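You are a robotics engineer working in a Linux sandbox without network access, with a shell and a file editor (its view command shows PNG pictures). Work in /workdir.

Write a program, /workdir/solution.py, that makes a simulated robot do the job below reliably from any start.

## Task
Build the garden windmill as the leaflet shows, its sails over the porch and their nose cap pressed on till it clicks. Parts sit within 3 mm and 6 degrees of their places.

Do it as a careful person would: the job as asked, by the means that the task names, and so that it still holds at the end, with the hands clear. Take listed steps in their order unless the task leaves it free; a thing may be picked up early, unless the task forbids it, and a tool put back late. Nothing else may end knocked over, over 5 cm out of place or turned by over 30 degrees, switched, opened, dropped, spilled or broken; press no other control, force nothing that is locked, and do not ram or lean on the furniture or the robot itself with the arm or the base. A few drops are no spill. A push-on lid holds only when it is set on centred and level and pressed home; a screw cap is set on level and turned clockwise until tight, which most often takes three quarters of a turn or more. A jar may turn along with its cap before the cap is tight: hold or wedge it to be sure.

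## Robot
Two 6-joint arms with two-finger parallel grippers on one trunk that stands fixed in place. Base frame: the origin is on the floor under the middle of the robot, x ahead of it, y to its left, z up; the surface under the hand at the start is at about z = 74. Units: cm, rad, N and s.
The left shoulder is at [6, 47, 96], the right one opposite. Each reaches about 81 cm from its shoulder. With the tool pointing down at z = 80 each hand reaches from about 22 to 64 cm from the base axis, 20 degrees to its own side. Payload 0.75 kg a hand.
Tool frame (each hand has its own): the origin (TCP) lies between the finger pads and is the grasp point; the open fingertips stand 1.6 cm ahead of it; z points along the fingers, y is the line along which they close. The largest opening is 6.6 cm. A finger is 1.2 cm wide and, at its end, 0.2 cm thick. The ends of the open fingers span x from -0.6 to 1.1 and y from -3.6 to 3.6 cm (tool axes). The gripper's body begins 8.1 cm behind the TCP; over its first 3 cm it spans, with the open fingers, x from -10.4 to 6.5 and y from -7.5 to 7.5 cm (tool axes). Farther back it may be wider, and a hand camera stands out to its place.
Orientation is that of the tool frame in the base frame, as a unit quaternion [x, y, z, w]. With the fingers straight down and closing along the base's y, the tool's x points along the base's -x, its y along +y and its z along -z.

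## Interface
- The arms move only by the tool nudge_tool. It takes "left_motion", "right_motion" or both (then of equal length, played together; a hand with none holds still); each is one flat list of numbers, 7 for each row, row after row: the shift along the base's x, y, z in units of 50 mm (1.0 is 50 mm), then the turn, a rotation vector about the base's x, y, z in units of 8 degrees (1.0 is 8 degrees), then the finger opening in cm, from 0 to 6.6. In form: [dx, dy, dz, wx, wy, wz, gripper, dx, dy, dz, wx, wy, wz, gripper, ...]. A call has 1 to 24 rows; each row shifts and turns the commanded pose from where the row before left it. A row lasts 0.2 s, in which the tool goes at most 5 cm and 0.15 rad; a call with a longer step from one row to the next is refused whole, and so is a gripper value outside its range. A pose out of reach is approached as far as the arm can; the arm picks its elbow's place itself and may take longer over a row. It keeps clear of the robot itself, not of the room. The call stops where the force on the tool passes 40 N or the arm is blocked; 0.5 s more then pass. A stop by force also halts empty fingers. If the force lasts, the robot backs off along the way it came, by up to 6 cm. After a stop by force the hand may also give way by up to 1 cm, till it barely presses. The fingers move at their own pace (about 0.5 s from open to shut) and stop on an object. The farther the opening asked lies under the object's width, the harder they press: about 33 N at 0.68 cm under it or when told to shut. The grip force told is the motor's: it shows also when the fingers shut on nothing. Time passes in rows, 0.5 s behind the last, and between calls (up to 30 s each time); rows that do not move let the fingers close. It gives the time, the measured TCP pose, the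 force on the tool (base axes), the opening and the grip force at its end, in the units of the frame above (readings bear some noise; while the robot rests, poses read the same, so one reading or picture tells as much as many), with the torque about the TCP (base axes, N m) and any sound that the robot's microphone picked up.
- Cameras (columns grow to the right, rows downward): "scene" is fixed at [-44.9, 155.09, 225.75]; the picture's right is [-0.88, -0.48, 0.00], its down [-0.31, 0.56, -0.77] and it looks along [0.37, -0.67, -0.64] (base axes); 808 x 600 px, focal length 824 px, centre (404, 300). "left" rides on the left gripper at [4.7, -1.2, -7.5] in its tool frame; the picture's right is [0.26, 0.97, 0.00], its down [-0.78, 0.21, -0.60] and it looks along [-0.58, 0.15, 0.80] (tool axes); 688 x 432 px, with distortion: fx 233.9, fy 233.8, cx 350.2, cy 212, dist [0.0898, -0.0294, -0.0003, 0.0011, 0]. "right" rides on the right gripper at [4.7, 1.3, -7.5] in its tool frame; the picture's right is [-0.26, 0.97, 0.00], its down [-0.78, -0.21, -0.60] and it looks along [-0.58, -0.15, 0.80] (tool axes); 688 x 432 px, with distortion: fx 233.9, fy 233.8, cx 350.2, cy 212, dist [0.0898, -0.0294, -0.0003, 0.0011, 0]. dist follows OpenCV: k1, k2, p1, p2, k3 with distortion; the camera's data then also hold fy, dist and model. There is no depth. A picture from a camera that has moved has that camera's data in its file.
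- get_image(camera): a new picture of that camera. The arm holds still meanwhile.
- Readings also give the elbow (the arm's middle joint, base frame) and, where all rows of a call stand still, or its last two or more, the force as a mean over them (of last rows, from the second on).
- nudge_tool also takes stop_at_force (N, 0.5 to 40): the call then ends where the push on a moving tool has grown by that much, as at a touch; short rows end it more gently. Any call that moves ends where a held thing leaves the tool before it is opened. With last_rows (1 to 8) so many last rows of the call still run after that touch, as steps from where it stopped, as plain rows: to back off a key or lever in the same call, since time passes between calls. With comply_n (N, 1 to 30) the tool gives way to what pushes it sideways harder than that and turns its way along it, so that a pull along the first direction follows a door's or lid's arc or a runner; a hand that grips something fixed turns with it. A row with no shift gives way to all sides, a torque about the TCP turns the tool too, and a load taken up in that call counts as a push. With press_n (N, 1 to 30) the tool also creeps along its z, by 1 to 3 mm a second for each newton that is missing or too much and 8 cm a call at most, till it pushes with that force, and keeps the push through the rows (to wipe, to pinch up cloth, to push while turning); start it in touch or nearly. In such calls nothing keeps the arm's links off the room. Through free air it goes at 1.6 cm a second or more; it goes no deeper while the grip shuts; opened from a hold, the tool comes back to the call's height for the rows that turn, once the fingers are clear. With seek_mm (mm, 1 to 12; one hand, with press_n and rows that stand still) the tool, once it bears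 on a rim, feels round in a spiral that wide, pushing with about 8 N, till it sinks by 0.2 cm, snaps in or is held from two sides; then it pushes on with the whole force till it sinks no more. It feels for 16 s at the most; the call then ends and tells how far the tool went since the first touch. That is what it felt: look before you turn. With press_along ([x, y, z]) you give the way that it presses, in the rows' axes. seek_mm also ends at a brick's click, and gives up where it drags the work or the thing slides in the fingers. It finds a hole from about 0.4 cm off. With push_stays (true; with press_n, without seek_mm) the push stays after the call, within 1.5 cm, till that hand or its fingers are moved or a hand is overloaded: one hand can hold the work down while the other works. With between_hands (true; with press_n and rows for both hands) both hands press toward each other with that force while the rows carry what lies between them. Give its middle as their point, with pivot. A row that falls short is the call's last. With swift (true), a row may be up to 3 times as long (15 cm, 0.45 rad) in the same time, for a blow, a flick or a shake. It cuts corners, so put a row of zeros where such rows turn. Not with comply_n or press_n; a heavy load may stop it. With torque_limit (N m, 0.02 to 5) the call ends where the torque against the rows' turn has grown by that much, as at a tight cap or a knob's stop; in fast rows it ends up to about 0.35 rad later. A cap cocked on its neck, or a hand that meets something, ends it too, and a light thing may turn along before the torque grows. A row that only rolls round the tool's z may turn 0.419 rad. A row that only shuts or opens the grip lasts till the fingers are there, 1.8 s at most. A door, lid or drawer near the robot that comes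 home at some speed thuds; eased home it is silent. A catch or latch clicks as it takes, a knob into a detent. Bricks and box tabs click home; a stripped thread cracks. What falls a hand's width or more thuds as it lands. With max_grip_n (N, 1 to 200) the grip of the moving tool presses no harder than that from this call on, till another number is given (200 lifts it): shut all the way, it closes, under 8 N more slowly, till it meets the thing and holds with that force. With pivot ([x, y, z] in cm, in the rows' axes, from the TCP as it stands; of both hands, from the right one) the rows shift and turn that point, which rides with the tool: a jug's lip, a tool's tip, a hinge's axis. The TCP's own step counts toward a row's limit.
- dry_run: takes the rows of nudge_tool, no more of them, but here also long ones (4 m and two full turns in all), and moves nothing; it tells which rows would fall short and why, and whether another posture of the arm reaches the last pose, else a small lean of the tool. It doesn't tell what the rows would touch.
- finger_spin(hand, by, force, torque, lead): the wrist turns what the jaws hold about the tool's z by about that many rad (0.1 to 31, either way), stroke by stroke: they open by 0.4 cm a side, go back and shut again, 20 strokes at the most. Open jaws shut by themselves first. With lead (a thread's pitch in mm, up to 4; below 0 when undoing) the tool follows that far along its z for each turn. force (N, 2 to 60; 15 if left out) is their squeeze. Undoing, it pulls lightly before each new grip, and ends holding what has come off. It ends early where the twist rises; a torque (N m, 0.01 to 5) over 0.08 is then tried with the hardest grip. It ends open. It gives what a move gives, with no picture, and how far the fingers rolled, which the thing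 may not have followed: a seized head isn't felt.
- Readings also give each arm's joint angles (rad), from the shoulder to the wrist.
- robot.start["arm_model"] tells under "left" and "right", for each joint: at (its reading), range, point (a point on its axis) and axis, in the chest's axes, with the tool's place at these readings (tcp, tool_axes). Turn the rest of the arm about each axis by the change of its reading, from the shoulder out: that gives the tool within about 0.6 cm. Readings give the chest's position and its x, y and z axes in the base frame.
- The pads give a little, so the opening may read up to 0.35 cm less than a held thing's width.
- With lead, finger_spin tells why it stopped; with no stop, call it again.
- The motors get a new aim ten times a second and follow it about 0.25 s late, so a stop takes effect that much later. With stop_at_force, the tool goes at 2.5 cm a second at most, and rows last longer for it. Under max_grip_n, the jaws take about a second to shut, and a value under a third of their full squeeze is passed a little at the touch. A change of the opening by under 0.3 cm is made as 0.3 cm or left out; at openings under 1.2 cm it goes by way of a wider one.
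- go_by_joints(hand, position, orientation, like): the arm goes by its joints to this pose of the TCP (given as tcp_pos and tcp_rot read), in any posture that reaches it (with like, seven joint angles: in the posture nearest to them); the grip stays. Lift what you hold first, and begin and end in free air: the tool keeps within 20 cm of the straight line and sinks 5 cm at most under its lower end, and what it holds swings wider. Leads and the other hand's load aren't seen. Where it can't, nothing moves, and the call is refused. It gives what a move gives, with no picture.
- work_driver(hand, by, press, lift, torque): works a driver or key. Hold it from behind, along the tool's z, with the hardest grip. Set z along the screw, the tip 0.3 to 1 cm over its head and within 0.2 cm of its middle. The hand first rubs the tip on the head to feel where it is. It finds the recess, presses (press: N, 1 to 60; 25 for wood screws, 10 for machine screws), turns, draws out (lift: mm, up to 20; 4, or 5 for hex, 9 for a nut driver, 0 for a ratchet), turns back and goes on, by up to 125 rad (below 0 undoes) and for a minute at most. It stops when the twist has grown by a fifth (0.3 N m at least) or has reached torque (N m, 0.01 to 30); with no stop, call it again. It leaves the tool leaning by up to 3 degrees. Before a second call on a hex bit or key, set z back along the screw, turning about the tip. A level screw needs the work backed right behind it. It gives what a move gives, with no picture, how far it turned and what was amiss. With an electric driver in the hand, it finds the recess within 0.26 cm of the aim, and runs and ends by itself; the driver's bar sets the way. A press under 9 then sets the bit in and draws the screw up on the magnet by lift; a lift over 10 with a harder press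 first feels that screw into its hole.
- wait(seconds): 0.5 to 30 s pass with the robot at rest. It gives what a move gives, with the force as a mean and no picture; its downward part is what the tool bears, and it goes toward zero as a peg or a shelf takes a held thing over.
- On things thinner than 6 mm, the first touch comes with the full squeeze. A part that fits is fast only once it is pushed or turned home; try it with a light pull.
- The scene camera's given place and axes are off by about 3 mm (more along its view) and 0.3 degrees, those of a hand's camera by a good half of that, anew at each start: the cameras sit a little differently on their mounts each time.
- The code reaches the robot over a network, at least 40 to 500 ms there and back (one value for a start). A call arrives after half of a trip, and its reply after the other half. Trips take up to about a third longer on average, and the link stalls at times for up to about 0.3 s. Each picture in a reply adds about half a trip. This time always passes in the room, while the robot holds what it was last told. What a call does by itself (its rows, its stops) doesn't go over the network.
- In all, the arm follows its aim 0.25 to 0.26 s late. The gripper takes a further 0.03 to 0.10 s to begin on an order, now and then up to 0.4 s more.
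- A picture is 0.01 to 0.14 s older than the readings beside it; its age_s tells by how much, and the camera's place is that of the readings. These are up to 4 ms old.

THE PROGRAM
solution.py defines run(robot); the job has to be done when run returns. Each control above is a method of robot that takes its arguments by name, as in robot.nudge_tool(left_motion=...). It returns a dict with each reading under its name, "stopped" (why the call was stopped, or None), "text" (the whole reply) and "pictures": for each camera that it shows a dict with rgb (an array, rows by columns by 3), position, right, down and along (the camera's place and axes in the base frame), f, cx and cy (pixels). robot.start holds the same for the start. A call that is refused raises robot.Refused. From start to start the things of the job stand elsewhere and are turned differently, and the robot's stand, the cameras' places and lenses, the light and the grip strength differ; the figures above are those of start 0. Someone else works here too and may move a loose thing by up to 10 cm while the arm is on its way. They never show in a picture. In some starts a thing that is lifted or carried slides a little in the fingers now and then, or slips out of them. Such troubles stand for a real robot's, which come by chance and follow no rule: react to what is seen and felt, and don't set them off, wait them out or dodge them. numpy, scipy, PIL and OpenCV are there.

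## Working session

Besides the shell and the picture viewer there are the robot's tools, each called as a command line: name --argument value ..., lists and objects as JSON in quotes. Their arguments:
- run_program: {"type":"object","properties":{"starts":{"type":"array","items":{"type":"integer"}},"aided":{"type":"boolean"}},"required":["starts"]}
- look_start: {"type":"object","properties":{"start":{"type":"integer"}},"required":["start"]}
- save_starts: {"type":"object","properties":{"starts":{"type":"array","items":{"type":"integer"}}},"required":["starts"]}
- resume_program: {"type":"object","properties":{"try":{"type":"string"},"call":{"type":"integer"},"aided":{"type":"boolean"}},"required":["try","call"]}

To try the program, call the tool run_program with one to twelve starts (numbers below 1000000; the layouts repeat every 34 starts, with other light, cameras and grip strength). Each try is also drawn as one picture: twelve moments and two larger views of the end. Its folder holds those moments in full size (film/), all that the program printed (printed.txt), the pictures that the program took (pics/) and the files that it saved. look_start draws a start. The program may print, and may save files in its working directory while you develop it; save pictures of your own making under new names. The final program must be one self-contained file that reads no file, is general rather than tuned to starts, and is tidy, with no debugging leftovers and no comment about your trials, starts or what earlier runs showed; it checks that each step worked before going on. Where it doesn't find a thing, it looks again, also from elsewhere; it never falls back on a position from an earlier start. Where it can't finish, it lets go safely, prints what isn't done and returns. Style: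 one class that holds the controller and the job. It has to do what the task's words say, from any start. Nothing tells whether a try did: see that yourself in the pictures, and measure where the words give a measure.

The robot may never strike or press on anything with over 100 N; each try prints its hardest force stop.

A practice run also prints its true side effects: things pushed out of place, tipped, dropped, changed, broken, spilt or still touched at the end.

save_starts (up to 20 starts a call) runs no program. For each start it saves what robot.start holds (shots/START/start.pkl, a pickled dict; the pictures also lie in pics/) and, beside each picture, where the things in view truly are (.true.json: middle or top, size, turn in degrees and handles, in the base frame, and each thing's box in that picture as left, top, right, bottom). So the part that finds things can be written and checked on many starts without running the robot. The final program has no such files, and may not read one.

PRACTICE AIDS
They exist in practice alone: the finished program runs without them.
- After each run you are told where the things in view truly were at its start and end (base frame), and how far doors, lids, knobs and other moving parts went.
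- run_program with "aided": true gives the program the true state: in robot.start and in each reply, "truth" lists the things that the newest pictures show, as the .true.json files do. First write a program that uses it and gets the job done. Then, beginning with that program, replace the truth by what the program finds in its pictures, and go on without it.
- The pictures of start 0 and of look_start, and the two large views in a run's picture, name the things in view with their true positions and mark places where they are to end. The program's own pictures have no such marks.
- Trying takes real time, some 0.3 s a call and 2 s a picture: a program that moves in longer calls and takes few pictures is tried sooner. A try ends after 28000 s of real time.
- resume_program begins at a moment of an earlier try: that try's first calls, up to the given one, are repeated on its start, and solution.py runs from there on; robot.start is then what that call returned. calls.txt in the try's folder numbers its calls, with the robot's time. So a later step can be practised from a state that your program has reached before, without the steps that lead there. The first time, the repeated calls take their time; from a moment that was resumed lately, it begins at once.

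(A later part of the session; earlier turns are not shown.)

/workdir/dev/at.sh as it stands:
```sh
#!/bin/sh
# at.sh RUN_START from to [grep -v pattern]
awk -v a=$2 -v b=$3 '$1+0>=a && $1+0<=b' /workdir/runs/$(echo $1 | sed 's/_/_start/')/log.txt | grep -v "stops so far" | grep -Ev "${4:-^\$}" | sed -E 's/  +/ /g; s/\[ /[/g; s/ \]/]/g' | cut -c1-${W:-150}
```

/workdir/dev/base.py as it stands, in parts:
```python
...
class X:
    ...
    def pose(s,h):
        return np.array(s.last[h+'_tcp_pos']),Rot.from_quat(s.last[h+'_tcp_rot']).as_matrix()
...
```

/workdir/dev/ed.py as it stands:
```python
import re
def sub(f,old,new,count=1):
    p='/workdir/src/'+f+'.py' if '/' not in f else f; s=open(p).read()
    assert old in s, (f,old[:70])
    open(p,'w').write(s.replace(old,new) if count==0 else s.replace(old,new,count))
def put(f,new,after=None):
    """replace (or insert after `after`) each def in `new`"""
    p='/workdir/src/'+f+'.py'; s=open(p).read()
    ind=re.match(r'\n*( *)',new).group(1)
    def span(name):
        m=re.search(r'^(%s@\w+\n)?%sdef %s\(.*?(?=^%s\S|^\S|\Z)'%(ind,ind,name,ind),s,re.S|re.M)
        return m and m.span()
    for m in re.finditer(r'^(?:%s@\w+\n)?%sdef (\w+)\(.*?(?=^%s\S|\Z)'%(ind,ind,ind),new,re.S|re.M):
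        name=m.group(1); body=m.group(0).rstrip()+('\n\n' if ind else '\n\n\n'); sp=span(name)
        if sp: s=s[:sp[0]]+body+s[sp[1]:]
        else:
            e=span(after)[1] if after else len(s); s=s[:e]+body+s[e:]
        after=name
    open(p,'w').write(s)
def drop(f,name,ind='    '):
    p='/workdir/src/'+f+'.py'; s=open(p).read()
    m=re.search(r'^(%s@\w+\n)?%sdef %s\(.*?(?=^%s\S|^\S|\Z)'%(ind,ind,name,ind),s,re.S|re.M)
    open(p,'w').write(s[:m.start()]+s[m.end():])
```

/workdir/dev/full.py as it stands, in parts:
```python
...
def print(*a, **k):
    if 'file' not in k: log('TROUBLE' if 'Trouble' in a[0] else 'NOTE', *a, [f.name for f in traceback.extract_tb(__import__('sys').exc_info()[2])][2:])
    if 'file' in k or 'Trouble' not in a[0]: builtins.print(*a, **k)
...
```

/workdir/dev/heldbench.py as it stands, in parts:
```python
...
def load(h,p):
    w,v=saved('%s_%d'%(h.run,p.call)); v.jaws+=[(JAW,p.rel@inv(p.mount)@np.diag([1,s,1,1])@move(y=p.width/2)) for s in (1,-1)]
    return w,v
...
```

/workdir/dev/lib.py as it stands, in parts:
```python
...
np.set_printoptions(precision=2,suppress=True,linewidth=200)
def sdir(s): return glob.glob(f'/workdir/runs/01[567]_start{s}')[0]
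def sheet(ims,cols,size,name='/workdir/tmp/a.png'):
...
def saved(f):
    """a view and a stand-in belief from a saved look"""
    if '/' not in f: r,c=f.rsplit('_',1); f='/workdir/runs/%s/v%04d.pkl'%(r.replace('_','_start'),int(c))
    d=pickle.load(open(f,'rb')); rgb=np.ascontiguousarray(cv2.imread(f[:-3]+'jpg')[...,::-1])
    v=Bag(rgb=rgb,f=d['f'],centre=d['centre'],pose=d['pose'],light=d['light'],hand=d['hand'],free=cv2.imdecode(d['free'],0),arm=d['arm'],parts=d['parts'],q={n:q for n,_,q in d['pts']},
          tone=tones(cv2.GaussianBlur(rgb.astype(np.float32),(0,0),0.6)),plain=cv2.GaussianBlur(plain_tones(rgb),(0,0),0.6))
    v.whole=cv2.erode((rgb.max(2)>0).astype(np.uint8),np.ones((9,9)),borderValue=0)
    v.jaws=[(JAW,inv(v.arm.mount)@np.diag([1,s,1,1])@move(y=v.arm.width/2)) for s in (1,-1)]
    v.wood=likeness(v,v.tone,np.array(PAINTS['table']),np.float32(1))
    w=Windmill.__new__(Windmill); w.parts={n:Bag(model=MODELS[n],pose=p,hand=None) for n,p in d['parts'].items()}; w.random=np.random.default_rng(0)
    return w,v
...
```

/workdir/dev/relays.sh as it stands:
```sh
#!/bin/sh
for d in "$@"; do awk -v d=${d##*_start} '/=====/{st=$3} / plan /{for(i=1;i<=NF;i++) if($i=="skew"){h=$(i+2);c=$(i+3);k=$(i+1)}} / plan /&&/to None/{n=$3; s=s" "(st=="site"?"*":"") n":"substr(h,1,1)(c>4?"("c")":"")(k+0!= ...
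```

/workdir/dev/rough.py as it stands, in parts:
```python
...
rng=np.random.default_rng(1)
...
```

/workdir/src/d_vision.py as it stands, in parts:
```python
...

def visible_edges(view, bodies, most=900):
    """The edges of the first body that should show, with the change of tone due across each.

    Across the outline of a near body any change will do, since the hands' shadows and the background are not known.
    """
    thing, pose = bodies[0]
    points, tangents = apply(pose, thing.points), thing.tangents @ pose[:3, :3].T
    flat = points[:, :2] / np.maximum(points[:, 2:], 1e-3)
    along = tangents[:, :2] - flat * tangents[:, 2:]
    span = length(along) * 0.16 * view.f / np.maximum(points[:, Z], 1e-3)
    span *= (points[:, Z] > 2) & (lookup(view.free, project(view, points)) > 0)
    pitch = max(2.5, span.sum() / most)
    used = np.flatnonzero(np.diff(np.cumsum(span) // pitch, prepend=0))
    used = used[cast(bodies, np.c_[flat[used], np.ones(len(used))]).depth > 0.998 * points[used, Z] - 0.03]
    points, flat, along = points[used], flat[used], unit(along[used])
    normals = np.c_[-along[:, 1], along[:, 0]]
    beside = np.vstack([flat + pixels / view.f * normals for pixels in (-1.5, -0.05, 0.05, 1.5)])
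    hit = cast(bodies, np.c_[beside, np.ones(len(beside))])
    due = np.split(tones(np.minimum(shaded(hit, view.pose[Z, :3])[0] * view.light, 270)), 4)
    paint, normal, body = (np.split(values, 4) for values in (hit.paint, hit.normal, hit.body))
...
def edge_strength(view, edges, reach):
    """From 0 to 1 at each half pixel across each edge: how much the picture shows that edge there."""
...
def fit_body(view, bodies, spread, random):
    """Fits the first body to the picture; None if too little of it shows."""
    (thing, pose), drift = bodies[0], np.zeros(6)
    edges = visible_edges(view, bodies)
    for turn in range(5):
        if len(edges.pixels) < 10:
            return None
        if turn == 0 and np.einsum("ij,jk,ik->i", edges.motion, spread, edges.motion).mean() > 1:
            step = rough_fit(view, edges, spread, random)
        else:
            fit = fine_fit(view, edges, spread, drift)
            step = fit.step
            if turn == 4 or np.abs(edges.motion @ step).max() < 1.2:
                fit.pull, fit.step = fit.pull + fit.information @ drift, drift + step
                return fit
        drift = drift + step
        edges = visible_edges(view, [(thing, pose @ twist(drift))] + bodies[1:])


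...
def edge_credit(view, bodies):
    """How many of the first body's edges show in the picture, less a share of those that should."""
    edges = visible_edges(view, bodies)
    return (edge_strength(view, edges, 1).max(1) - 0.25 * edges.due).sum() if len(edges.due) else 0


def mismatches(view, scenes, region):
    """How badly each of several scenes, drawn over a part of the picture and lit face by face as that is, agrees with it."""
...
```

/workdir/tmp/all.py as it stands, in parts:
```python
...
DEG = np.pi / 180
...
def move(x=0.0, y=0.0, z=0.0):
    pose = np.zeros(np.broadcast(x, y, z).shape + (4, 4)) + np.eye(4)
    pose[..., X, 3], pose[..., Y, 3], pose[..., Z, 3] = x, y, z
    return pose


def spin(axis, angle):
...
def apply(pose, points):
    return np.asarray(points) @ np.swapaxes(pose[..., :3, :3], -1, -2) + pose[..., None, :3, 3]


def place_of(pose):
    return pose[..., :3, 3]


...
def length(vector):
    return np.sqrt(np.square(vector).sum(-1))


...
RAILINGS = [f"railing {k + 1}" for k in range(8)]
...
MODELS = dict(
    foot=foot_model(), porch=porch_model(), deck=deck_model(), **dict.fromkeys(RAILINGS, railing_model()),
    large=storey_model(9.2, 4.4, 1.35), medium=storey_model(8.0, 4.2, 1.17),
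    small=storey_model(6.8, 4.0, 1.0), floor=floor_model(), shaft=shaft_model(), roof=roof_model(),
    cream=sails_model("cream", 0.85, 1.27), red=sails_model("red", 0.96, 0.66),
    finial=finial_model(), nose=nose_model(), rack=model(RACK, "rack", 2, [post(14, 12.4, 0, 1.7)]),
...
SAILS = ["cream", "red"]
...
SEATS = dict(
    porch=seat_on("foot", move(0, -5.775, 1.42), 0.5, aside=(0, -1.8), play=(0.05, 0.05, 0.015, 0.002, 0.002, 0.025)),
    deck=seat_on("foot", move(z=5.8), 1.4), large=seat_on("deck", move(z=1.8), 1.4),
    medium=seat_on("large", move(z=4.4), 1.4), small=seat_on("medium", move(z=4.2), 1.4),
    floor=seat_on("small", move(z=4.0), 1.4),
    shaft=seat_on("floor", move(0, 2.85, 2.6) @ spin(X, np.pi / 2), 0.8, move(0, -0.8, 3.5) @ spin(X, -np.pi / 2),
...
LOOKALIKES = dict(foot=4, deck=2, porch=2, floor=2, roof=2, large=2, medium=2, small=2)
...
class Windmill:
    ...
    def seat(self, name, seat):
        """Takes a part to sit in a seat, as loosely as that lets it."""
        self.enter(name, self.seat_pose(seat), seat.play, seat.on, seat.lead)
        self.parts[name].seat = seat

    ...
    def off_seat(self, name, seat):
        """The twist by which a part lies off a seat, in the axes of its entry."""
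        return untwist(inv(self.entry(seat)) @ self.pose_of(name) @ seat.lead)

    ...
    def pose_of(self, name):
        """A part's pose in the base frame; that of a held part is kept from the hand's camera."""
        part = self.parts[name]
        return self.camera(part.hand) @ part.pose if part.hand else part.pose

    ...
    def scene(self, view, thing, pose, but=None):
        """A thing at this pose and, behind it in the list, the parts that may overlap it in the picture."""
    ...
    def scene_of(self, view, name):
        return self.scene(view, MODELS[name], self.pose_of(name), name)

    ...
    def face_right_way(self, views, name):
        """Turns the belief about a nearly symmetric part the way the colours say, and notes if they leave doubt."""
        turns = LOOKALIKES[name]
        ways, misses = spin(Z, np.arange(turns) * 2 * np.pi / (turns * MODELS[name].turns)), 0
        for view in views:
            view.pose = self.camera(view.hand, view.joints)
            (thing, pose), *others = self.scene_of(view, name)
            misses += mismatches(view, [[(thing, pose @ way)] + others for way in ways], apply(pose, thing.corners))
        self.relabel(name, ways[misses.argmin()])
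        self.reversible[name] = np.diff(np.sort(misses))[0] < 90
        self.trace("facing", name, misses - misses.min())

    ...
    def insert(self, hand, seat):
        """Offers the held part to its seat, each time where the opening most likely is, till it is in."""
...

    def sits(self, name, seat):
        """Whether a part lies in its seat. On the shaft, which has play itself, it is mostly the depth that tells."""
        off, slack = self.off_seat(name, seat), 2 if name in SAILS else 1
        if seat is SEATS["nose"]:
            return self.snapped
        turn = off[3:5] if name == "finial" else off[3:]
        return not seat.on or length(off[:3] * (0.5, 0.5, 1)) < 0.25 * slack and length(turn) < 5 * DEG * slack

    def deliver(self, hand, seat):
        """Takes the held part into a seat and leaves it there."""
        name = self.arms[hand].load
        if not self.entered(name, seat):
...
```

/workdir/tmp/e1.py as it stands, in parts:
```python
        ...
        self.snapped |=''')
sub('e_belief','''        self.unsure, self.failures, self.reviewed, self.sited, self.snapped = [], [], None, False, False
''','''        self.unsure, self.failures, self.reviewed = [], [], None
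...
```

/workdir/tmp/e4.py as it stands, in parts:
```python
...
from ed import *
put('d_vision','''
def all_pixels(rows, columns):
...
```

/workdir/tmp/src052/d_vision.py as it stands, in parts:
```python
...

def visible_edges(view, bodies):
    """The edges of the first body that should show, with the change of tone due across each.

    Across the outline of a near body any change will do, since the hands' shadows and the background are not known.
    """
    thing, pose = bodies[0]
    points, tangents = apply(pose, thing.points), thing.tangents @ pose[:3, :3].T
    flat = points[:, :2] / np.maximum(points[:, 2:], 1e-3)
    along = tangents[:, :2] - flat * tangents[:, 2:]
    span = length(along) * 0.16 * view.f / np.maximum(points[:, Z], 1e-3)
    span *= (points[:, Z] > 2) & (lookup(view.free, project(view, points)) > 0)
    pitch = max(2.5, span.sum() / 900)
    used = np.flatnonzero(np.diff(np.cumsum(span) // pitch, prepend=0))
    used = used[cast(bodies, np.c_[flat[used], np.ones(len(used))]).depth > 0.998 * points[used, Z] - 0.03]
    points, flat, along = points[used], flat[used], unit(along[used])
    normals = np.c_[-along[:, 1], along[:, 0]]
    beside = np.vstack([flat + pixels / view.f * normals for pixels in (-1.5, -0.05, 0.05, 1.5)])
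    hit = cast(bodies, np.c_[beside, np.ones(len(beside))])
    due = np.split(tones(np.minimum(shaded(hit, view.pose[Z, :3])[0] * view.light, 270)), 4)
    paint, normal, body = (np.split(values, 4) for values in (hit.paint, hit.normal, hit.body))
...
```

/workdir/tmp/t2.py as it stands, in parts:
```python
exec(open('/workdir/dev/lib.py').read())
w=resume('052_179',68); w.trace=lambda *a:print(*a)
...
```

View /workdir/tmp/a.png

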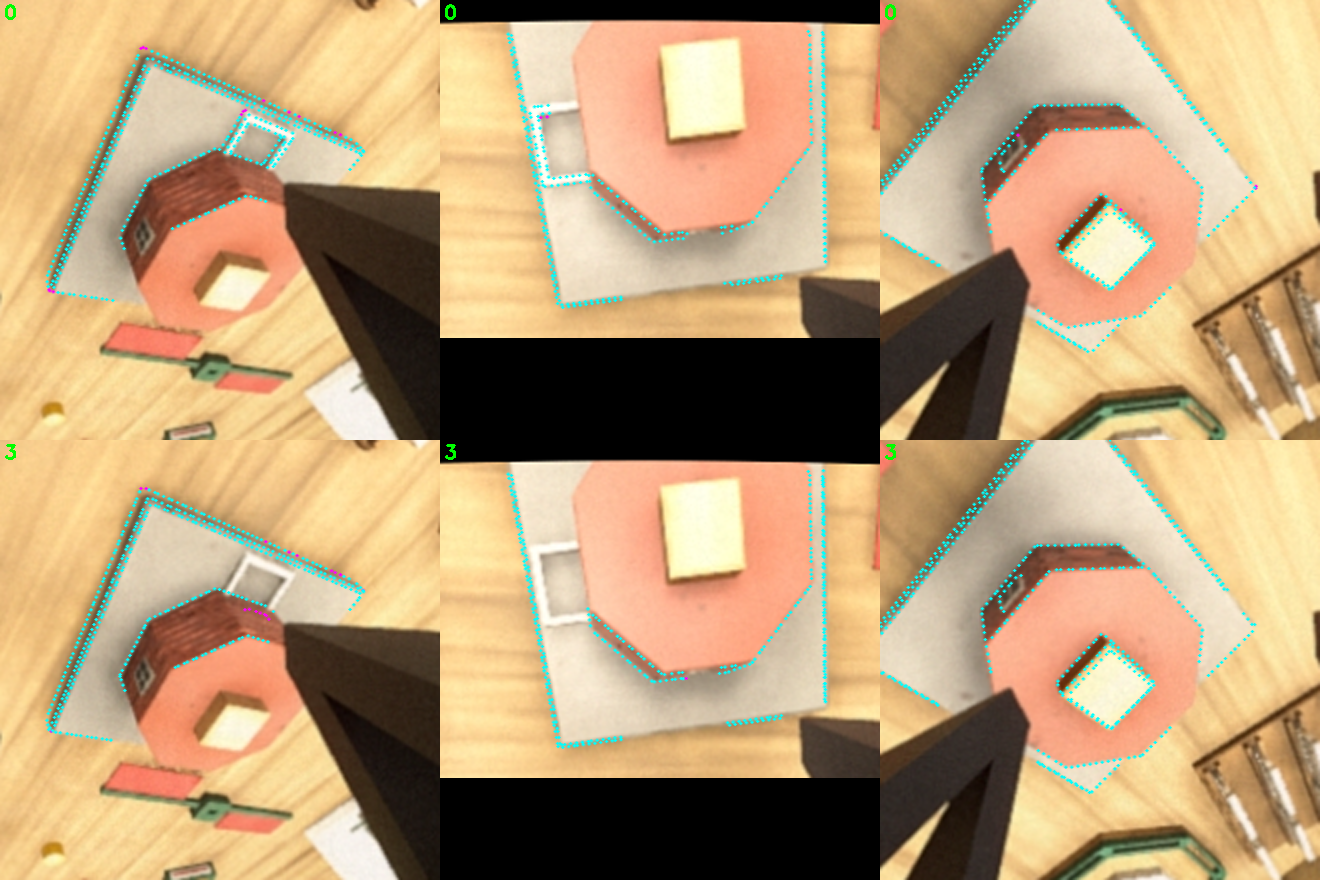

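```bash
cd /workdir && cat > tmp/e3.py <<'EOF'
import sys; sys.path.insert(0,'/workdir/dev')
from ed import *
sub('d_vision','def visible_edges(view, bodies):','def visible_edges(view, bodies, most=900):')
sub('d_vision','span.sum() / 900)','span.sum() / most)')
EOF
grep -q "most=900" src/d_vision.py || python tmp/e3.py; cat > dev/facing.py <<'EOF'
"""facing.py RUNGLOB OUT: single-view facing terms for the lookalikes, from saved looks"""
exec(open('/workdir/dev/lib.py').read())
rows=[]; rng=np.random.default_rng(0)
def cred(v,b,most):
    e=visible_edges(v,b,most)
    return (edge_strength(v,e,1).max(1).sum(),e.due.sum()) if len(e.due) else (0,0)
for d in sorted(glob.glob('/workdir/runs/'+sys.argv[1])):
    if d.endswith('179'): continue
    log=open(d+'/log.txt').read().split('\n'); step={l.split()[2]:int(l.split()[0]) for l in log[::-1] if '=====' in l}
    for name in LOOKALIKES:
        end=step.get('porch' if name=='foot' else name,0)+6
        cs=[int(l.split()[0]) for l in log if '  look' in l and int(l.split()[0])<end and any(t.startswith(name[:3]+':') and int(t[4:])>35 for t in l.split())]
        for c in rng.permutation(cs)[:10 if name=='foot' else 4]:
            w,v=saved(d+'/v%04d.pkl'%c)
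            if v.arm.load==name: continue
            turns=LOOKALIKES[name]; ways=spin(Z,np.arange(turns)*2*np.pi/(turns*MODELS[name].turns))
            (thing,pose),*others=w.scene_of(v,name); scenes=[[(thing,pose@way)]+others for way in ways]
            old=np.array([cred(v,b,900) for b in scenes]); new=np.array([cred(v,b,np.inf) for b in scenes])
            col=mismatches(v,scenes,apply(pose,thing.corners))+8*np.array([edge_credit(v,b) for b in scenes])
            rows.append((name,d.split('/')[-1].replace('_start','_'),c,length(place_of(pose)),col,old,new))
pickle.dump(rows,open(sys.argv[2],'wb'))
EOF
(python dev/facing.py '051_*' tmp/fa.pkl & python dev/facing.py '052_*' tmp/fb.pkl; wait); cat > tmp/t3.py <<'EOF'
import pickle,numpy as np
np.set_printoptions(precision=0,suppress=True,linewidth=200)
R=pickle.load(open('/workdir/tmp/fa.pkl','rb'))+pickle.load(open('/workdir/tmp/fb.pkl','rb'))
for name in dict.fromkeys(r[0] for r in R):
    rs=[r for r in R if r[0]==name]
    for tag,f in (('col',lambda r:r[4]),('old',lambda r:r[4]-8*r[5]@(1,-.25)),('new',lambda r:r[4]-8*r[6]@(1,-.25)),('new.4',lambda r:r[4]-8*r[6]@(1,-.4))):
        m=np.array([f(r)[1:].min()-f(r)[0] for r in rs]); print(name,len(rs),tag,np.sort(m)[:5],np.percentile(m,[10,25,50,75]))
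EOF
python tmp/t3.py
```

```text
foot 230 col [-164. -142. -140. -127.  -73.] [ -7.   0.  23. 124.]
foot 230 old [-196. -163. -157. -153. -147.] [-30.   5.  95. 217.]
foot 230 new [-76. -41. -28. -28. -27.] [ -5.   4.  81. 322.]
foot 230 new.4 [-50. -31. -17. -17. -14.] [ -3.   3.  80. 278.]
deck 91 col [-0. -0. -0.  0.  0.] [ 0.  0.  0. 70.]
deck 91 old [-18. -14. -13. -11. -10.] [ -4.   0.   5. 111.]
deck 91 new [-18. -16. -14. -11. -10.] [ -4.   0.   6. 122.]
deck 91 new.4 [-11. -10.  -9.  -8.  -8.] [ -4.   0.   6. 124.]
porch 66 col [-5. -4. -1. -1. -1.] [ -1.   1.  28. 101.]
porch 66 old [-35. -29. -20. -14. -14.] [ -4.  16.  55. 169.]
porch 66 new [-35. -29. -20. -14. -14.] [ -4.  16.  55. 169.]
porch 66 new.4 [-34. -26. -26. -21. -11.] [ -4.  16.  66. 167.]
floor 75 col [-1.  0.  0.  0.  2.] [  6.  35. 233. 549.]
floor 75 old [-7.  0.  1.  4.  8.] [ 15. 104. 371. 894.]
floor 75 new [-7.  0.  1.  4.  8.] [ 15. 104. 371. 936.]
floor 75 new.4 [0. 1. 3. 5. 7.] [ 18.  96. 379. 954.]
roof 84 col [-4. -3. -1. -0. -0.] [-0.  0. 13. 50.]
roof 84 old [-26. -16. -12.  -6.  -2.] [  0.   5.  32. 106.]
roof 84 new [-26. -16. -12.  -6.  -2.] [ 0.  5. 31. 86.]
roof 84 new.4 [-23. -18.  -7.  -4.  -2.] [ 1.  4. 37. 96.]
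large 80 col [-0. -0. -0. -0.  0.] [  0.   1.  31. 123.]
large 80 old [-3. -1. -0. -0. -0.] [  0.   6.  53. 237.]
large 80 new [-3. -1. -0. -0. -0.] [  0.   6.  53. 237.]
large 80 new.4 [-2. -2. -0. -0. -0.] [  0.   8.  61. 243.]
medium 91 col [0. 0. 0. 0. 0.] [ 1. 10. 29. 94.]
medium 91 old [-21.  -4.  -1.  -1.   0.] [  4.  31.  93. 219.]
medium 91 new [-21.  -4.  -1.  -1.   0.] [  4.  31.  93. 219.]
medium 91 new.4 [-15.  -2.  -1.   0.   0.] [  3.  31.  91. 217.]
small 92 col [-0.  0.  0.  0.  0.] [ 1.  8. 34. 91.]
small 92 old [-17.  -4.  -0.  -0.   0.] [  2.  23.  88. 233.]
small 92 new [-17.  -4.  -0.  -0.   0.] [  2.  23.  88. 233.]
small 92 new.4 [-12.  -3.  -1.  -0.   0.] [  2.  19.  90. 232.]
```

```bash
cd /workdir && cat > tmp/e4.py <<'EOF'
import sys; sys.path.insert(0,'/workdir/dev')
from ed import *
sub('d_vision','''    edges = visible_edges(view, bodies)
    return (edge_strength(view, edges, 1).max(1) - 0.25 * edges.due)''','''    edges = visible_edges(view, bodies, np.inf)
    return (edge_strength(view, edges, 1).max(1) - 0.4 * edges.due)''')
sub('e_belief','np.diff(np.sort(misses))[0] < 90','np.diff(np.sort(misses))[0] < 45 * turns')
EOF
python tmp/e4.py; W=230 dev/at.sh 052_175 1140 1172 "TROUBLE|=====" ; grep -o "^[0-9]* .*look [a-z]* \|rai2:[0-9]*" runs/052_start175/log.txt | tr '\n' ' ' | grep -o "[0-9]*  *look [a-z]*  rai2:[0-9]*" | awk '{printf "%s%s:%s ", $1, substr($3,1,1), substr($4,6)}' | cut -c1-2500
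```

```text
1141 look left red:68 roo:37 dec:33 flo:58 cre:50 med:52 sma:43 lar:38 fin:45 rai3:37 rai8:44 rai7:50 rai4:43
1142 look right red:54 cre:62 dec:50 foo:32 lar:57 med:50 roo:54 sma:50 flo:51 rac:30 rai1:49 rai8:51 rai2:9 rai7:54 nos:78 por:20 rai3:41 rai4:46
1142 lean [0.03 0.23 20.17] [0.02 -5.86 2.54] 3.26
1145 look left red:67 roo:30 dec:28 flo:50 cre:53 sma:36 med:49 lar:37 fin:45 rai3:41 rai8:44 rai7:49 rai4:59
1146 look right red:57 cre:57 dec:50 foo:33 lar:56 med:45 roo:50 sma:52 flo:55 rac:30 rai1:50 rai8:52 rai2:9 rai7:53 nos:77 por:20 rai3:39 rai4:44
1146 lean [0.06 0.15 20.18] [0.03 -5.85 2.55] 1.13
1149 look left red:65 roo:31 dec:34 flo:46 cre:52 sma:30 med:42 lar:35 fin:46 rai3:40 rai8:48 rai7:47 rai4:55
1150 look right red:57 cre:57 dec:50 foo:33 lar:53 med:51 roo:51 sma:59 flo:46 rac:30 rai1:50 rai8:52 rai2:10 rai7:52 nos:77 por:19 rai3:39 rai4:45
1150 lean [0.08 0.08 20.18] [0.04 -5.86 2.54] -0.19
1153 look left red:65 roo:32 dec:33 flo:30 sma:30 med:42 cre:53 lar:34 fin:49 rai3:43 rai8:49 rai7:47 rai4:54
1154 look right red:57 cre:61 dec:51 foo:33 lar:52 med:46 roo:50 sma:46 flo:36 rac:28 rai1:49 rai8:52 rai2:11 rai7:54 nos:78 por:20 rai3:39 rai4:44
1154 lean [0.06 0.06 20.22] [0.05 -5.87 2.52] -0.40
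1160 look left cre:67 foo:31 dec:52 rac:36 lar:60 med:38 sma:48 roo:41 rai5:50 rai4:45 rai6:43 flo:57 rai7:44 rai3:78 rai1:34 rai2:13
1163 look right red:61 cre:58 foo:37 dec:55 lar:57 med:63 roo:46 sma:57 flo:51 rai1:44 rai8:63 por:57 rai2:13 nos:78 fin:37 rai6:47 rai3:54 rai7:46
1163 unseen ['railing 2']
1166 upset railing 2 1 [-0. 0.01 0.09 0.1 0.01 -0.01] 12.50
1166 look left rac:42 foo:32 rai2:50 dec:37 med:35 lar:54 sma:45 flo:69 cre:49 rai6:48 rai7:45 rai1:47 rai3:76 rai4:39 rai5:44
1171 look left rac:42 foo:37 rai2:44 red:55 dec:57 cre:71 roo:46 flo:78 lar:55 med:44 sma:40 rai7:51 rai8:61 rai1:43 nos:67 rai4:34 rai6:46 rai5:50
1171 review railing 2 2
188l:39 199l:30 202l:37 271r:69 276r:66 280r:67 287r:68 294r:67 298l:55 302l:46 307l:51 310l:55 335l:53 339l:35 342l:41 345l:50 347r:61 348l:49 352r:51 353l:47 356r:56 357l:50 360r:55 361l:48 364r:61 365l:48 367r:47 368l:44 370r:57 371l:41 376l:72 377r:54 380l:53 392r:46 397r:27 400r:11 403r:8 406r:4 409r:3 415l:16 416r:5 430l:33 433r:36 434l:37 438r:37 439l:33 442r:39 443l:32 446r:41 447l:35 449r:41 450l:33 452r:41 453l:33 458l:27 459r:38 464l:46 473l:31 475r:8 476l:28 480r:15 484r:15 488r:16 491r:15 494r:16 501r:14 504l:32 511l:32 515r:57 520r:63 524r:61 528r:61 532r:64 535r:61 538r:61 544l:32 545r:58 548l:43 555l:40 557l:41 559r:45 560l:43 564r:49 565l:43 568r:51 569l:43 572r:53 573l:45 575r:55 576l:40 578r:59 579l:42 581r:54 582l:42 584r:53 585l:40 590l:27 591r:5 603l:22 605r:28 606l:19 610r:33 611l:24 613r:36 614l:21 616r:36 617l:19 619r:35 620l:21 625l:20 626r:44 639l:9 643l:9 649l:10 654l:26 667l:29 669r:4 670l:28 674r:3 675l:27 681r:5 682l:24 687l:30 688r:7 702l:27 704r:5 705l:26 709r:5 710l:29 713r:3 714l:27 717r:1 718l:24 721r:2 722l:28 729r:1 730l:27 735l:28 736r:4 753l:12 758l:10 764l:10 770r:37 771l:7 903r:41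 927l:5 931l:5 935l:13 942l:10 945l:7 948l:7 951l:8 954l:4 957l:4 960l:4 963l:5 966l:4 972l:4 996l:12 1001l:13 1005l:10 1008l:12 1011l:10 1014l:13 1017l:14 1020l:12 1023l:11 1026l:13 1029l:12 1036l:13 1054l:19 1059l:21 1063l:22 1066l:24 1069l:26 1072l:26 1142r:9 1146r:9 1150r:10 1154r:11 1160l:13 1163r:13 1166l:50 1171l:44 
```

```bash
cd /workdir && W=200 dev/at.sh 052_175 330 420 "look" ; cat dev/zoom.py; python dev/zoom.py 4 4 40 052_175:"railing 2" 376 377 392 397 400 415 1160 1166
```

```text
332 left railing 1 True [-0.05 0.05 -0.02 -0. 0. -0.]
332 ===== railing 2 cpu 72
332 plan railing 2 to deck skew 0.00 left 1.92 0.50 0.34
339 at grip [0.02 0.03 0.01 -0. -0. -0.]
342 held 0.39 [-0.03 -0. -0.1 0.02 0. 0.]
353 hover [0. 0. 1.02] [0.03 0.05 0.3 0. 0. -0.] [0.01 -0.02 0.15]
357 hover [0. 0. 1.02] [0.16 -0.01 0.98 -0. -0. 0.] [-0.02 -0.03 0.12]
361 hover [0. 0. 1.02] [0.12 0.12 0.82 0.01 -0. -0.] [-0.04 -0.07 0.19]
365 hover [0. 0. 1.02] [0.06 -0.01 1.07 -0. -0. -0.] [-0.06 -0.04 0.08]
368 lower [-0.03 -0.06 0.53 0. 0. 0.] [0.01 -0. -0.]
371 lower [-0.01 0.01 0.1 0.01 0. -0.01] [-0.03 0.01 -0.01]
377 left railing 2 True [0. -0.12 -0.01 0.07 -0. -0.]
377 ===== railing 8 cpu 77
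377 plan railing 8 to deck skew 0.00 left 0.12 0.50 -0.00
384 at grip [0.02 0.04 0.02 0. 0. 0.]
387 held 0.39 [-0. -0.01 -0.05 0.01 0.01 0.]
398 hover [0. 0. 1.02] [0. 0.03 0.93 -0. 0. 0.] [-0.03 0. -0.02]
401 lower [-0.08 0.01 0.57 -0. -0. 0.] [-0.01 0.01 -0.01]
404 lower [0.05 -0.04 0.36 -0.01 -0.01 -0.01] [0.05 0. -0.02]
407 lower [0.03 -0. 0.17 0. -0. -0.01] [0.08 0.02 -0.03]
410 lower [0.06 -0.04 0.02 -0.01 -0. -0.] [0.13 -0. -0.02]
416 left railing 8 True [0.02 -0.07 -0. -0.01 0. -0.]
416 ===== railing 3 cpu 82
416 plan railing 3 to deck skew 0.00 left 0.14 0.50 0.17
import cv2,numpy as np,pickle,sys
# zoom.py cols scale half RUN_START:name call[r]... : crops round a part
cols,sc,half=int(sys.argv[1]),float(sys.argv[2]),int(sys.argv[3]); ims=[]
for a in sys.argv[4:]:
    if ':' in a: run,name=a.split(':'); name=name.replace('-',' '); continue
    f='/workdir/runs/%s/v%04d'%(run.replace('_','_start'),int(a.rstrip('r'))); d=pickle.load(open(f+'.pkl','rb'))
    uv,q=[(uv,q) for n,uv,q in d['pts'] if n==name][0]; c=((uv.min(0)+uv.max(0))/2).astype(int)-half
    im=cv2.copyMakeBorder(cv2.imread(f+'.jpg'),200,200,200,200,0)[c[1]+200:c[1]+200+2*half,c[0]+200:c[0]+200+2*half]
    im=cv2.resize(im,None,fx=sc,fy=sc,interpolation=cv2.INTER_CUBIC)
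    if a[-1]!='r':
        for p in (uv-c+.5)*sc-.5: cv2.circle(im,tuple(int(round(v*16)) for v in p),18,(255,0,255),-1,cv2.LINE_AA,4)
    cv2.putText(im,'%s:%s q%d'%(run[4:],a,100*q),(3,16),0,.6,(0,255,0),2); ims.append(im)
while len(ims)%cols: ims.append(ims[0]*0)
cv2.imwrite('/workdir/tmp/a.png',np.vstack([np.hstack(ims[i:i+cols]) for i in range(0,len(ims),cols)]))
```

View /workdir/tmp/a.png

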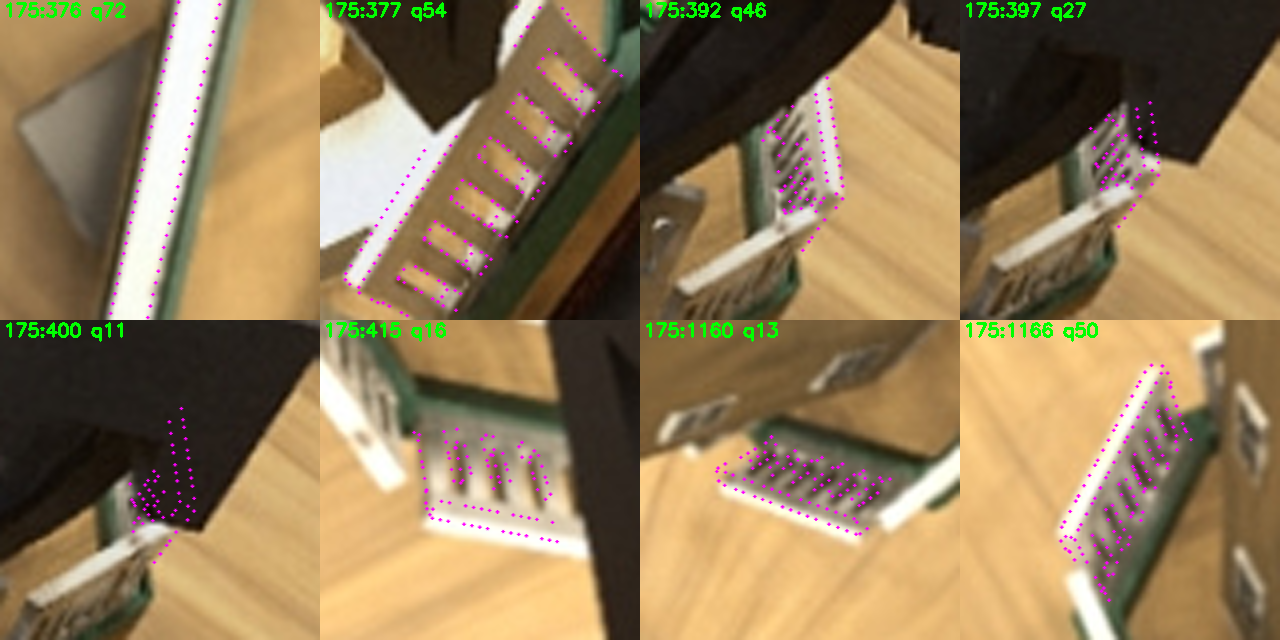

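```bash
cd /workdir && ls runs/052_start175 | grep -v "^v[0-9]\|^state"; ls runs/052_start175/pics | tail -3; grep -H "left railing" runs/04[0156]_*/log.txt runs/05*_*/log.txt | python -c "
import sys,numpy as np
r=[]
for l in sys.stdin:
    v=np.array(l.split('[')[1].strip(']\n').split(),float); r.append((abs(v[3]),v[3],v[1],l.split('/')[1][:3]+l.split('/')[1][9:],l.split(':')[1].split()[0],l.split()[3]))
print(len(r)); print(np.unique([x[0] for x in r],return_counts=True)); [print(x[1:]) for x in sorted(r)[::-1][:12]]"
cat > dev/lean.py <<'EOF'
"""lean.py RUNGLOB: each railing's lean from the late views"""
exec(open('/workdir/dev/lib.py').read())
rng=np.random.default_rng(0); A=np.linspace(-.2,.2,21)
for d in sorted(glob.glob('/workdir/runs/'+sys.argv[1])):
    log=open(d+'/log.txt').read().split('\n'); step={l.split()[2]:int(l.split()[0]) for l in log[::-1] if '=====' in l}
    fs=[f for f in sorted(glob.glob(d+'/v*.pkl')) if int(f[-8:-4])>step['large']]; S={n:np.zeros(len(A)) for n in RAILINGS}; eyes=[]
    for f in fs[::-1]:
        eye=place_of(pickle.load(open(f,'rb'))['pose'])
        if any(length(eye-e)<6 for e in eyes): continue
        eyes.append(eye); w,v=saved(f)
        for n in RAILINGS:
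            if n not in v.q: continue
            p=w.pose_of('deck')@SEATS[n].pose
            if length(place_of(p)-eye)>26: continue
            S[n]+=[edge_credit(v,w.scene(v,MODELS[n],p@move(z=.5)@spin(X,a)@move(z=-.5),n)) for a in A]
    print(d[-3:],len(eyes),' '.join('%5.2f'%A[S[n].argmax()] for n in RAILINGS),flush=True)
EOF
(python dev/lean.py '051_*' > tmp/la.txt & python dev/lean.py '052_*' > tmp/lb.txt; wait); cat tmp/la.txt tmp/lb.txt
```

```text
calls.txt
edge.txt
film
film.png
log.txt
pics
printed.txt
push.txt
solution.py
997_left.png
998_right.json
998_right.png
692
(array([0.  , 0.01, 0.02, 0.03, 0.04, 0.05, 0.06, 0.07, 0.08, 0.09, 0.1 ,
       0.12, 0.22]), array([108, 180, 232, 111,  18,   9,  11,   7,   4,   6,   3,   2,   1]))
(np.float64(0.22), np.float64(-0.07), '04182', '448', '8')
(np.float64(0.12), np.float64(0.42), '050152', '299', '3')
(np.float64(0.12), np.float64(0.38), '052169', '542', '6')
(np.float64(0.1), np.float64(0.32), '052169', '465', '5')
(np.float64(-0.1), np.float64(-0.27), '04074', '609', '5')
(np.float64(-0.1), np.float64(-0.37), '050153', '500', '6')
(np.float64(0.09), np.float64(0.35), '046114', '392', '2')
(np.float64(0.09), np.float64(0.3), '046115', '596', '5')
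(np.float64(-0.09), np.float64(-0.26), '050156', '549', '4')
(np.float64(-0.09), np.float64(-0.31), '051160', '673', '5')
(np.float64(-0.09), np.float64(-0.31), '04595', '506', '6')
(np.float64(-0.09), np.float64(-0.32), '052177', '496', '7')
157 26  0.04 -0.04  0.04  0.00  0.00  0.00 -0.02  0.04
158 27 -0.02 -0.02  0.00 -0.02 -0.02  0.02 -0.02 -0.02
159 27 -0.02  0.02  0.04  0.00  0.02  0.02  0.02 -0.04
160 25 -0.02  0.04  0.04  0.00  0.00  0.00  0.00 -0.02
161 24 -0.06  0.04  0.02  0.02  0.02 -0.02 -0.02 -0.02
162 23  0.02  0.00  0.04 -0.02  0.00 -0.20 -0.02 -0.04
163 26  0.04 -0.04  0.00 -0.04  0.00  0.02  0.02 -0.04
164 25  0.02  0.00  0.00 -0.02  0.00 -0.04  0.02 -0.02
165 22 -0.02  0.02  0.00  0.04  0.02 -0.02 -0.04 -0.02
166 27 -0.06 -0.06 -0.02  0.02  0.00 -0.02 -0.04 -0.02
167 25 -0.04 -0.04  0.02  0.00 -0.02 -0.04  0.02  0.04
168 25  0.02 -0.02  0.00 -0.02  0.02  0.00  0.02  0.02
169 25 -0.02  0.00  0.02  0.00 -0.02  0.00  0.02 -0.02
170 22 -0.02 -0.02  0.00 -0.02 -0.02 -0.02  0.02  0.04
171 25  0.00  0.04  0.00  0.04 -0.02  0.00  0.00 -0.06
172 25  0.00 -0.02 -0.02  0.00  0.00  0.00 -0.04 -0.02
173 28 -0.04 -0.04  0.02 -0.04  0.00 -0.04 -0.02 -0.02
174 25  0.00  0.02  0.00  0.02  0.02 -0.20  0.00 -0.02
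175 29  0.00  0.14  0.04 -0.02  0.00  0.02  0.00  0.02
176 22  0.02 -0.02  0.02  0.00  0.00  0.06 -0.04  0.04
177 23 -0.02  0.00  0.00  0.02  0.00  0.02  0.04  0.00
178 25 -0.04  0.00 -0.04  0.00  0.00  0.04  0.02 -0.04
179 26 -0.04 -0.04 -0.02  0.00  0.02  0.00  0.02  0.00
180 16 -0.20 -0.20  0.04 -0.02 -0.20 -0.20  0.02  0.02
```

```bash
cd /workdir && grep -H "left railing" runs/03[6-9]_*/log.txt runs/04*_*/log.txt runs/05*_*/log.txt | python -c "
import sys,numpy as np
r=[]
for l in sys.stdin:
    v=np.array(l.split('[')[1].strip(']\n').split(),float); t=v[1]-3.1*v[3]; r.append((round(abs(t),2),round(t,2),list(v),l.split('/')[1][:3]+'_'+l.split('/')[1][9:],l.split(':')[1].split()[0],l.split()[3]))
print(len(r)); print(np.histogram([x[0] for x in r],np.arange(0,.5,.04))[0]); [print(str(x[1:]).replace('np.float64','')) for x in sorted(r)[::-1][:14]]"
```

```text
1154
[900 246   3   0   0   1   0   1   1   1   0   0]
((-0.75), [(-0.26), (-0.07), (0.54), (0.22), (-0.02), (0.15)], '041_82', '448', '8')
((0.38), [(0.01), (-0.05), (0.0), (-0.14), (-0.0), (-0.0)], '036_46', '758', '2')
((-0.34), [(0.0), (-0.12), (-0.01), (0.07), (-0.0), (-0.0)], '052_175', '377', '2')
((0.3), [(0.02), (-0.04), (0.03), (-0.11), (-0.0), (-0.0)], '036_47', '517', '5')
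((0.21), [(-0.05), (0.37), (0.03), (0.05), (-0.01), (0.0)], '045_95', '265', '1')
((0.1), [(-0.01), (0.16), (-0.01), (0.02), (-0.0), (0.0)], '045_127', '258', '1')
((0.09), [(-0.01), (-0.03), (-0.01), (-0.04), (0.01), (-0.0)], '040_78', '322', '5')
((0.08), [(0.04), (-0.04), (-0.02), (-0.04), (-0.0), (-0.0)], '038_65', '528', '2')
((0.07), [(0.04), (0.07), (-0.01), (0.0), (-0.01), (-0.0)], '049_140', '410', '2')
((0.07), [(0.04), (0.04), (-0.04), (-0.01), (-0.0), (-0.0)], '050_156', '268', '1')
((0.07), [(0.01), (0.35), (0.0), (0.09), (-0.01), (-0.0)], '046_114', '392', '2')
((0.07), [(-0.0), (-0.15), (-0.03), (-0.07), (0.0), (0.0)], '040_75', '200', '3')
((0.07), [(-0.01), (0.04), (-0.02), (-0.01), (0.0), (0.0)], '048_119', '394', '2')
((0.07), [(-0.03), (0.04), (0.01), (-0.01), (0.01), (0.0)], '036_36', '234', '1')
```

```bash
cd /workdir && cat > tmp/e5.py <<'EOF'
import sys; sys.path.insert(0,'/workdir/dev')
from ed import *
put('h_job', '''
    def sits(self, name, seat):
        """Whether a part lies in its seat. A railing must not lean in its slot; the sails share the shaft's play."""
        off, slack = self.off_seat(name, seat), 2 if name in SAILS else 1
        if seat is SEATS["nose"]:
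            return self.snapped
        if seat.hinge is not None and abs(off[Y] - off[3] * MODELS[name].high[Z]) > 0.18:
            return False
        turn = off[3:5] if name == "finial" else off[3:]
        return not seat.on or length(off[:3] * (0.5, 0.5, 1)) < 0.25 * slack and length(turn) < 5 * DEG * slack
''')
EOF
python tmp/e5.py; W=190 dev/at.sh 052_180 770 925 "cand|facing" | sed -E 's/ (rai[0-9]|foo|dec|rac|por|lar|med):[0-9]+//g' | head -90
```

```text
770 lower [0.01 0. -0.05 -0. 0. 0.] [0. -0. 0.]
771 look left roo:59 flo:51 nos:65 sma:47
776 look left cre:60 roo:65 flo:47 nos:64 sma:47
776 left small True [-0.01 0.04 0. -0. 0. 0.]
776 ===== floor cpu 219
776 plan floor to small skew 0.00 right 0.12 3.70 0.17
779 look right cre:66 red:62 blo:65 flo:57
783 look right cre:64 flo:51 red:63
783 at grip [0.06 0.04 0.01 0. -0. -0.]
786 look right red:61 cre:61 flo:49
786 held 3.67 [-0.12 0. -0.06 -0.01 -0. 0.]
788 look right cre:61 nos:67 flo:52
790 look left cre:62 sma:38 roo:63 flo:38
791 look right cre:63 nos:70 flo:52
795 look left cre:62 sma:42 roo:58 flo:46
796 look right cre:65 roo:59 nos:71 flo:51
796 hover [0. 0. 1.65] [-0.08 0.04 1.51 -0. 0. -0.] [0.02 -0. 0.03]
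799 look left cre:61 sma:40 roo:61 flo:47
800 look right cre:67 nos:69 flo:51
800 hover [0. 0. 1.65] [0.02 0.01 1.54 -0. 0. 0.] [0. 0.01 0.04]
801 lower [-0.05 0.03 1.29 0. 0. 0.] [0. 0. 0.]
802 lower [-0.05 -0.06 0.92 0. 0. 0.] [0. 0. 0.]
803 lower [-0.06 -0.05 0.52 0. -0. 0.] [0. 0. 0.]
804 lower [-0.06 -0.04 0.15 -0. 0. 0.] [0. 0. 0.]
805 lower [-0.06 0. -0.03 0. 0. 0.] [0. 0. 0.]
806 look left cre:61 sma:30 roo:60 flo:49
807 look right cre:68 roo:55 nos:70 flo:50
812 look right cre:64 roo:54 nos:61 flo:59
813 look left cre:62 flo:58 sma:41 roo:59
813 left floor True [-0.04 0.04 0. -0. -0. 0.01]
813 ===== shaft cpu 223
813 plan shaft to floor skew 0.00 right 0.08 0.80 0.64
816 look right roo:73 fin:51 red:23 cre:91 blo:58 sha:32
820 look right blo:76 sha:27 roo:77
820 at grip [-0.01 -0.01 0.01 0. 0. -0.]
823 look right blo:61 roo:74 cre:83 sha:6
823 held 0.59 [0.04 -0. -0.03 -0. -0. 0.]
826 look right flo:54 sma:46 sha:15
828 look left flo:38 sma:29 cre:64 nos:61 sha:4
829 look right flo:56 sma:49 sha:15
833 look left flo:40 sma:29 cre:56 nos:59 sha:19
834 look right sma:44 flo:62 sha:14
834 hover [0. 0. 1.05] [0.02 -0. 1.03 -0. -0. 0.] [-0. -0.01 -0.04]
835 lower [0.03 -0.01 0.72 -0. -0. 0.] [0. 0. -0.]
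836 lower [0.04 -0.03 0.4 -0. -0. 0.] [0. 0. -0.]
837 lower [0.04 -0.04 0.09 -0. -0. 0.] [0. 0. -0.]
838 lower [0.08 -0.04 -0.05 -0. -0. 0.] [0. 0. -0.]
839 look left flo:36 sma:26 cre:57 nos:61 sha:9
840 look right sma:49 flo:63 sha:24
845 look right flo:58 sma:47 sha:12
846 look left flo:42 sha:15 sma:41 cre:52 nos:61
846 left shaft False [0. 0. 0. 0. 0. 0.]
849 upset shaft 1 [1.65 0.27 0.21 -0.01 -0.01 -0.26] 15.34
849 look right flo:49 sma:46 cre:69 nos:65 sha:38
851 upset shaft 1 [1.21 -0.15 0.8 0.05 0. -0.16] 18.44
851 look right flo:34 sma:25 roo:63 sha:41
851 review shaft 2
851 TROUBLE Trouble with the shaft: the shaft does not sit right. ['advance', '<genexpr>', 'carry', 'deliver', 'confirm']
854 upset shaft 1 [-0.39 0.54 -0.02 -0.01 0.01 0.15] 15.45
854 look right flo:39 sma:29 cre:63 roo:49 sha:35
857 look right flo:42 sma:21 nos:65 sha:14
859 upset shaft 1 [-0.95 -0.63 0.62 -0.06 -0.03 -0.1] 15.12
859 look right flo:32 cre:67 roo:72 nos:64 sha:34
859 review shaft 1
859 ===== shaft cpu 240
859 plan shaft to floor skew 0.00 right 0.29 0.80 -0.77
861 look right flo:42 sma:34 cre:66 roo:60 sha:14
865 look right sha:13 flo:42 sma:31 roo:59 cre:79
865 at grip [-0.08 -0.04 0.09 0. -0. -0.]
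866 TROUBLE Trouble with the shaft: the jaws missed the shaft. ['advance', '<genexpr>', 'carry', 'take', 'shut']
872 upset shaft 1 [0.15 0.18 -0.35 -0.02 -0. 0.13] 12.88
872 look right flo:36 cre:66 roo:62 nos:64 sha:33
874 look right flo:45 sma:37 nos:60 sha:17
876 look right flo:43 sma:27 cre:70 roo:64 sha:20
876 review shaft -1
908 TROUBLE Trouble with the shaft: the shaft is nowhere to be seen. []
911 look right cre:63 flo:33 nos:54 sha:29
913 look right flo:36 cre:82 nos:64 sha:11
915 upset shaft 1 [0.5 0.51 -0.01 -0.19 -0.02 0.16] 10.78
915 look right flo:43 sma:26 cre:65 nos:64 sha:32
915 review shaft 1
915 ===== shaft cpu 255
915 plan shaft to floor skew 0.00 right 0.31 0.80 0.94
917 look right flo:44 sma:12 nos:66 sha:26
921 look right sha:8 flo:45 sma:19 nos:70
921 at grip [-0.03 0.09 0.15 -0. -0. 0.]
922 TROUBLE Trouble with the shaft: the jaws missed the shaft. ['advance', '<genexpr>', 'carry', 'take', 'shut']
```

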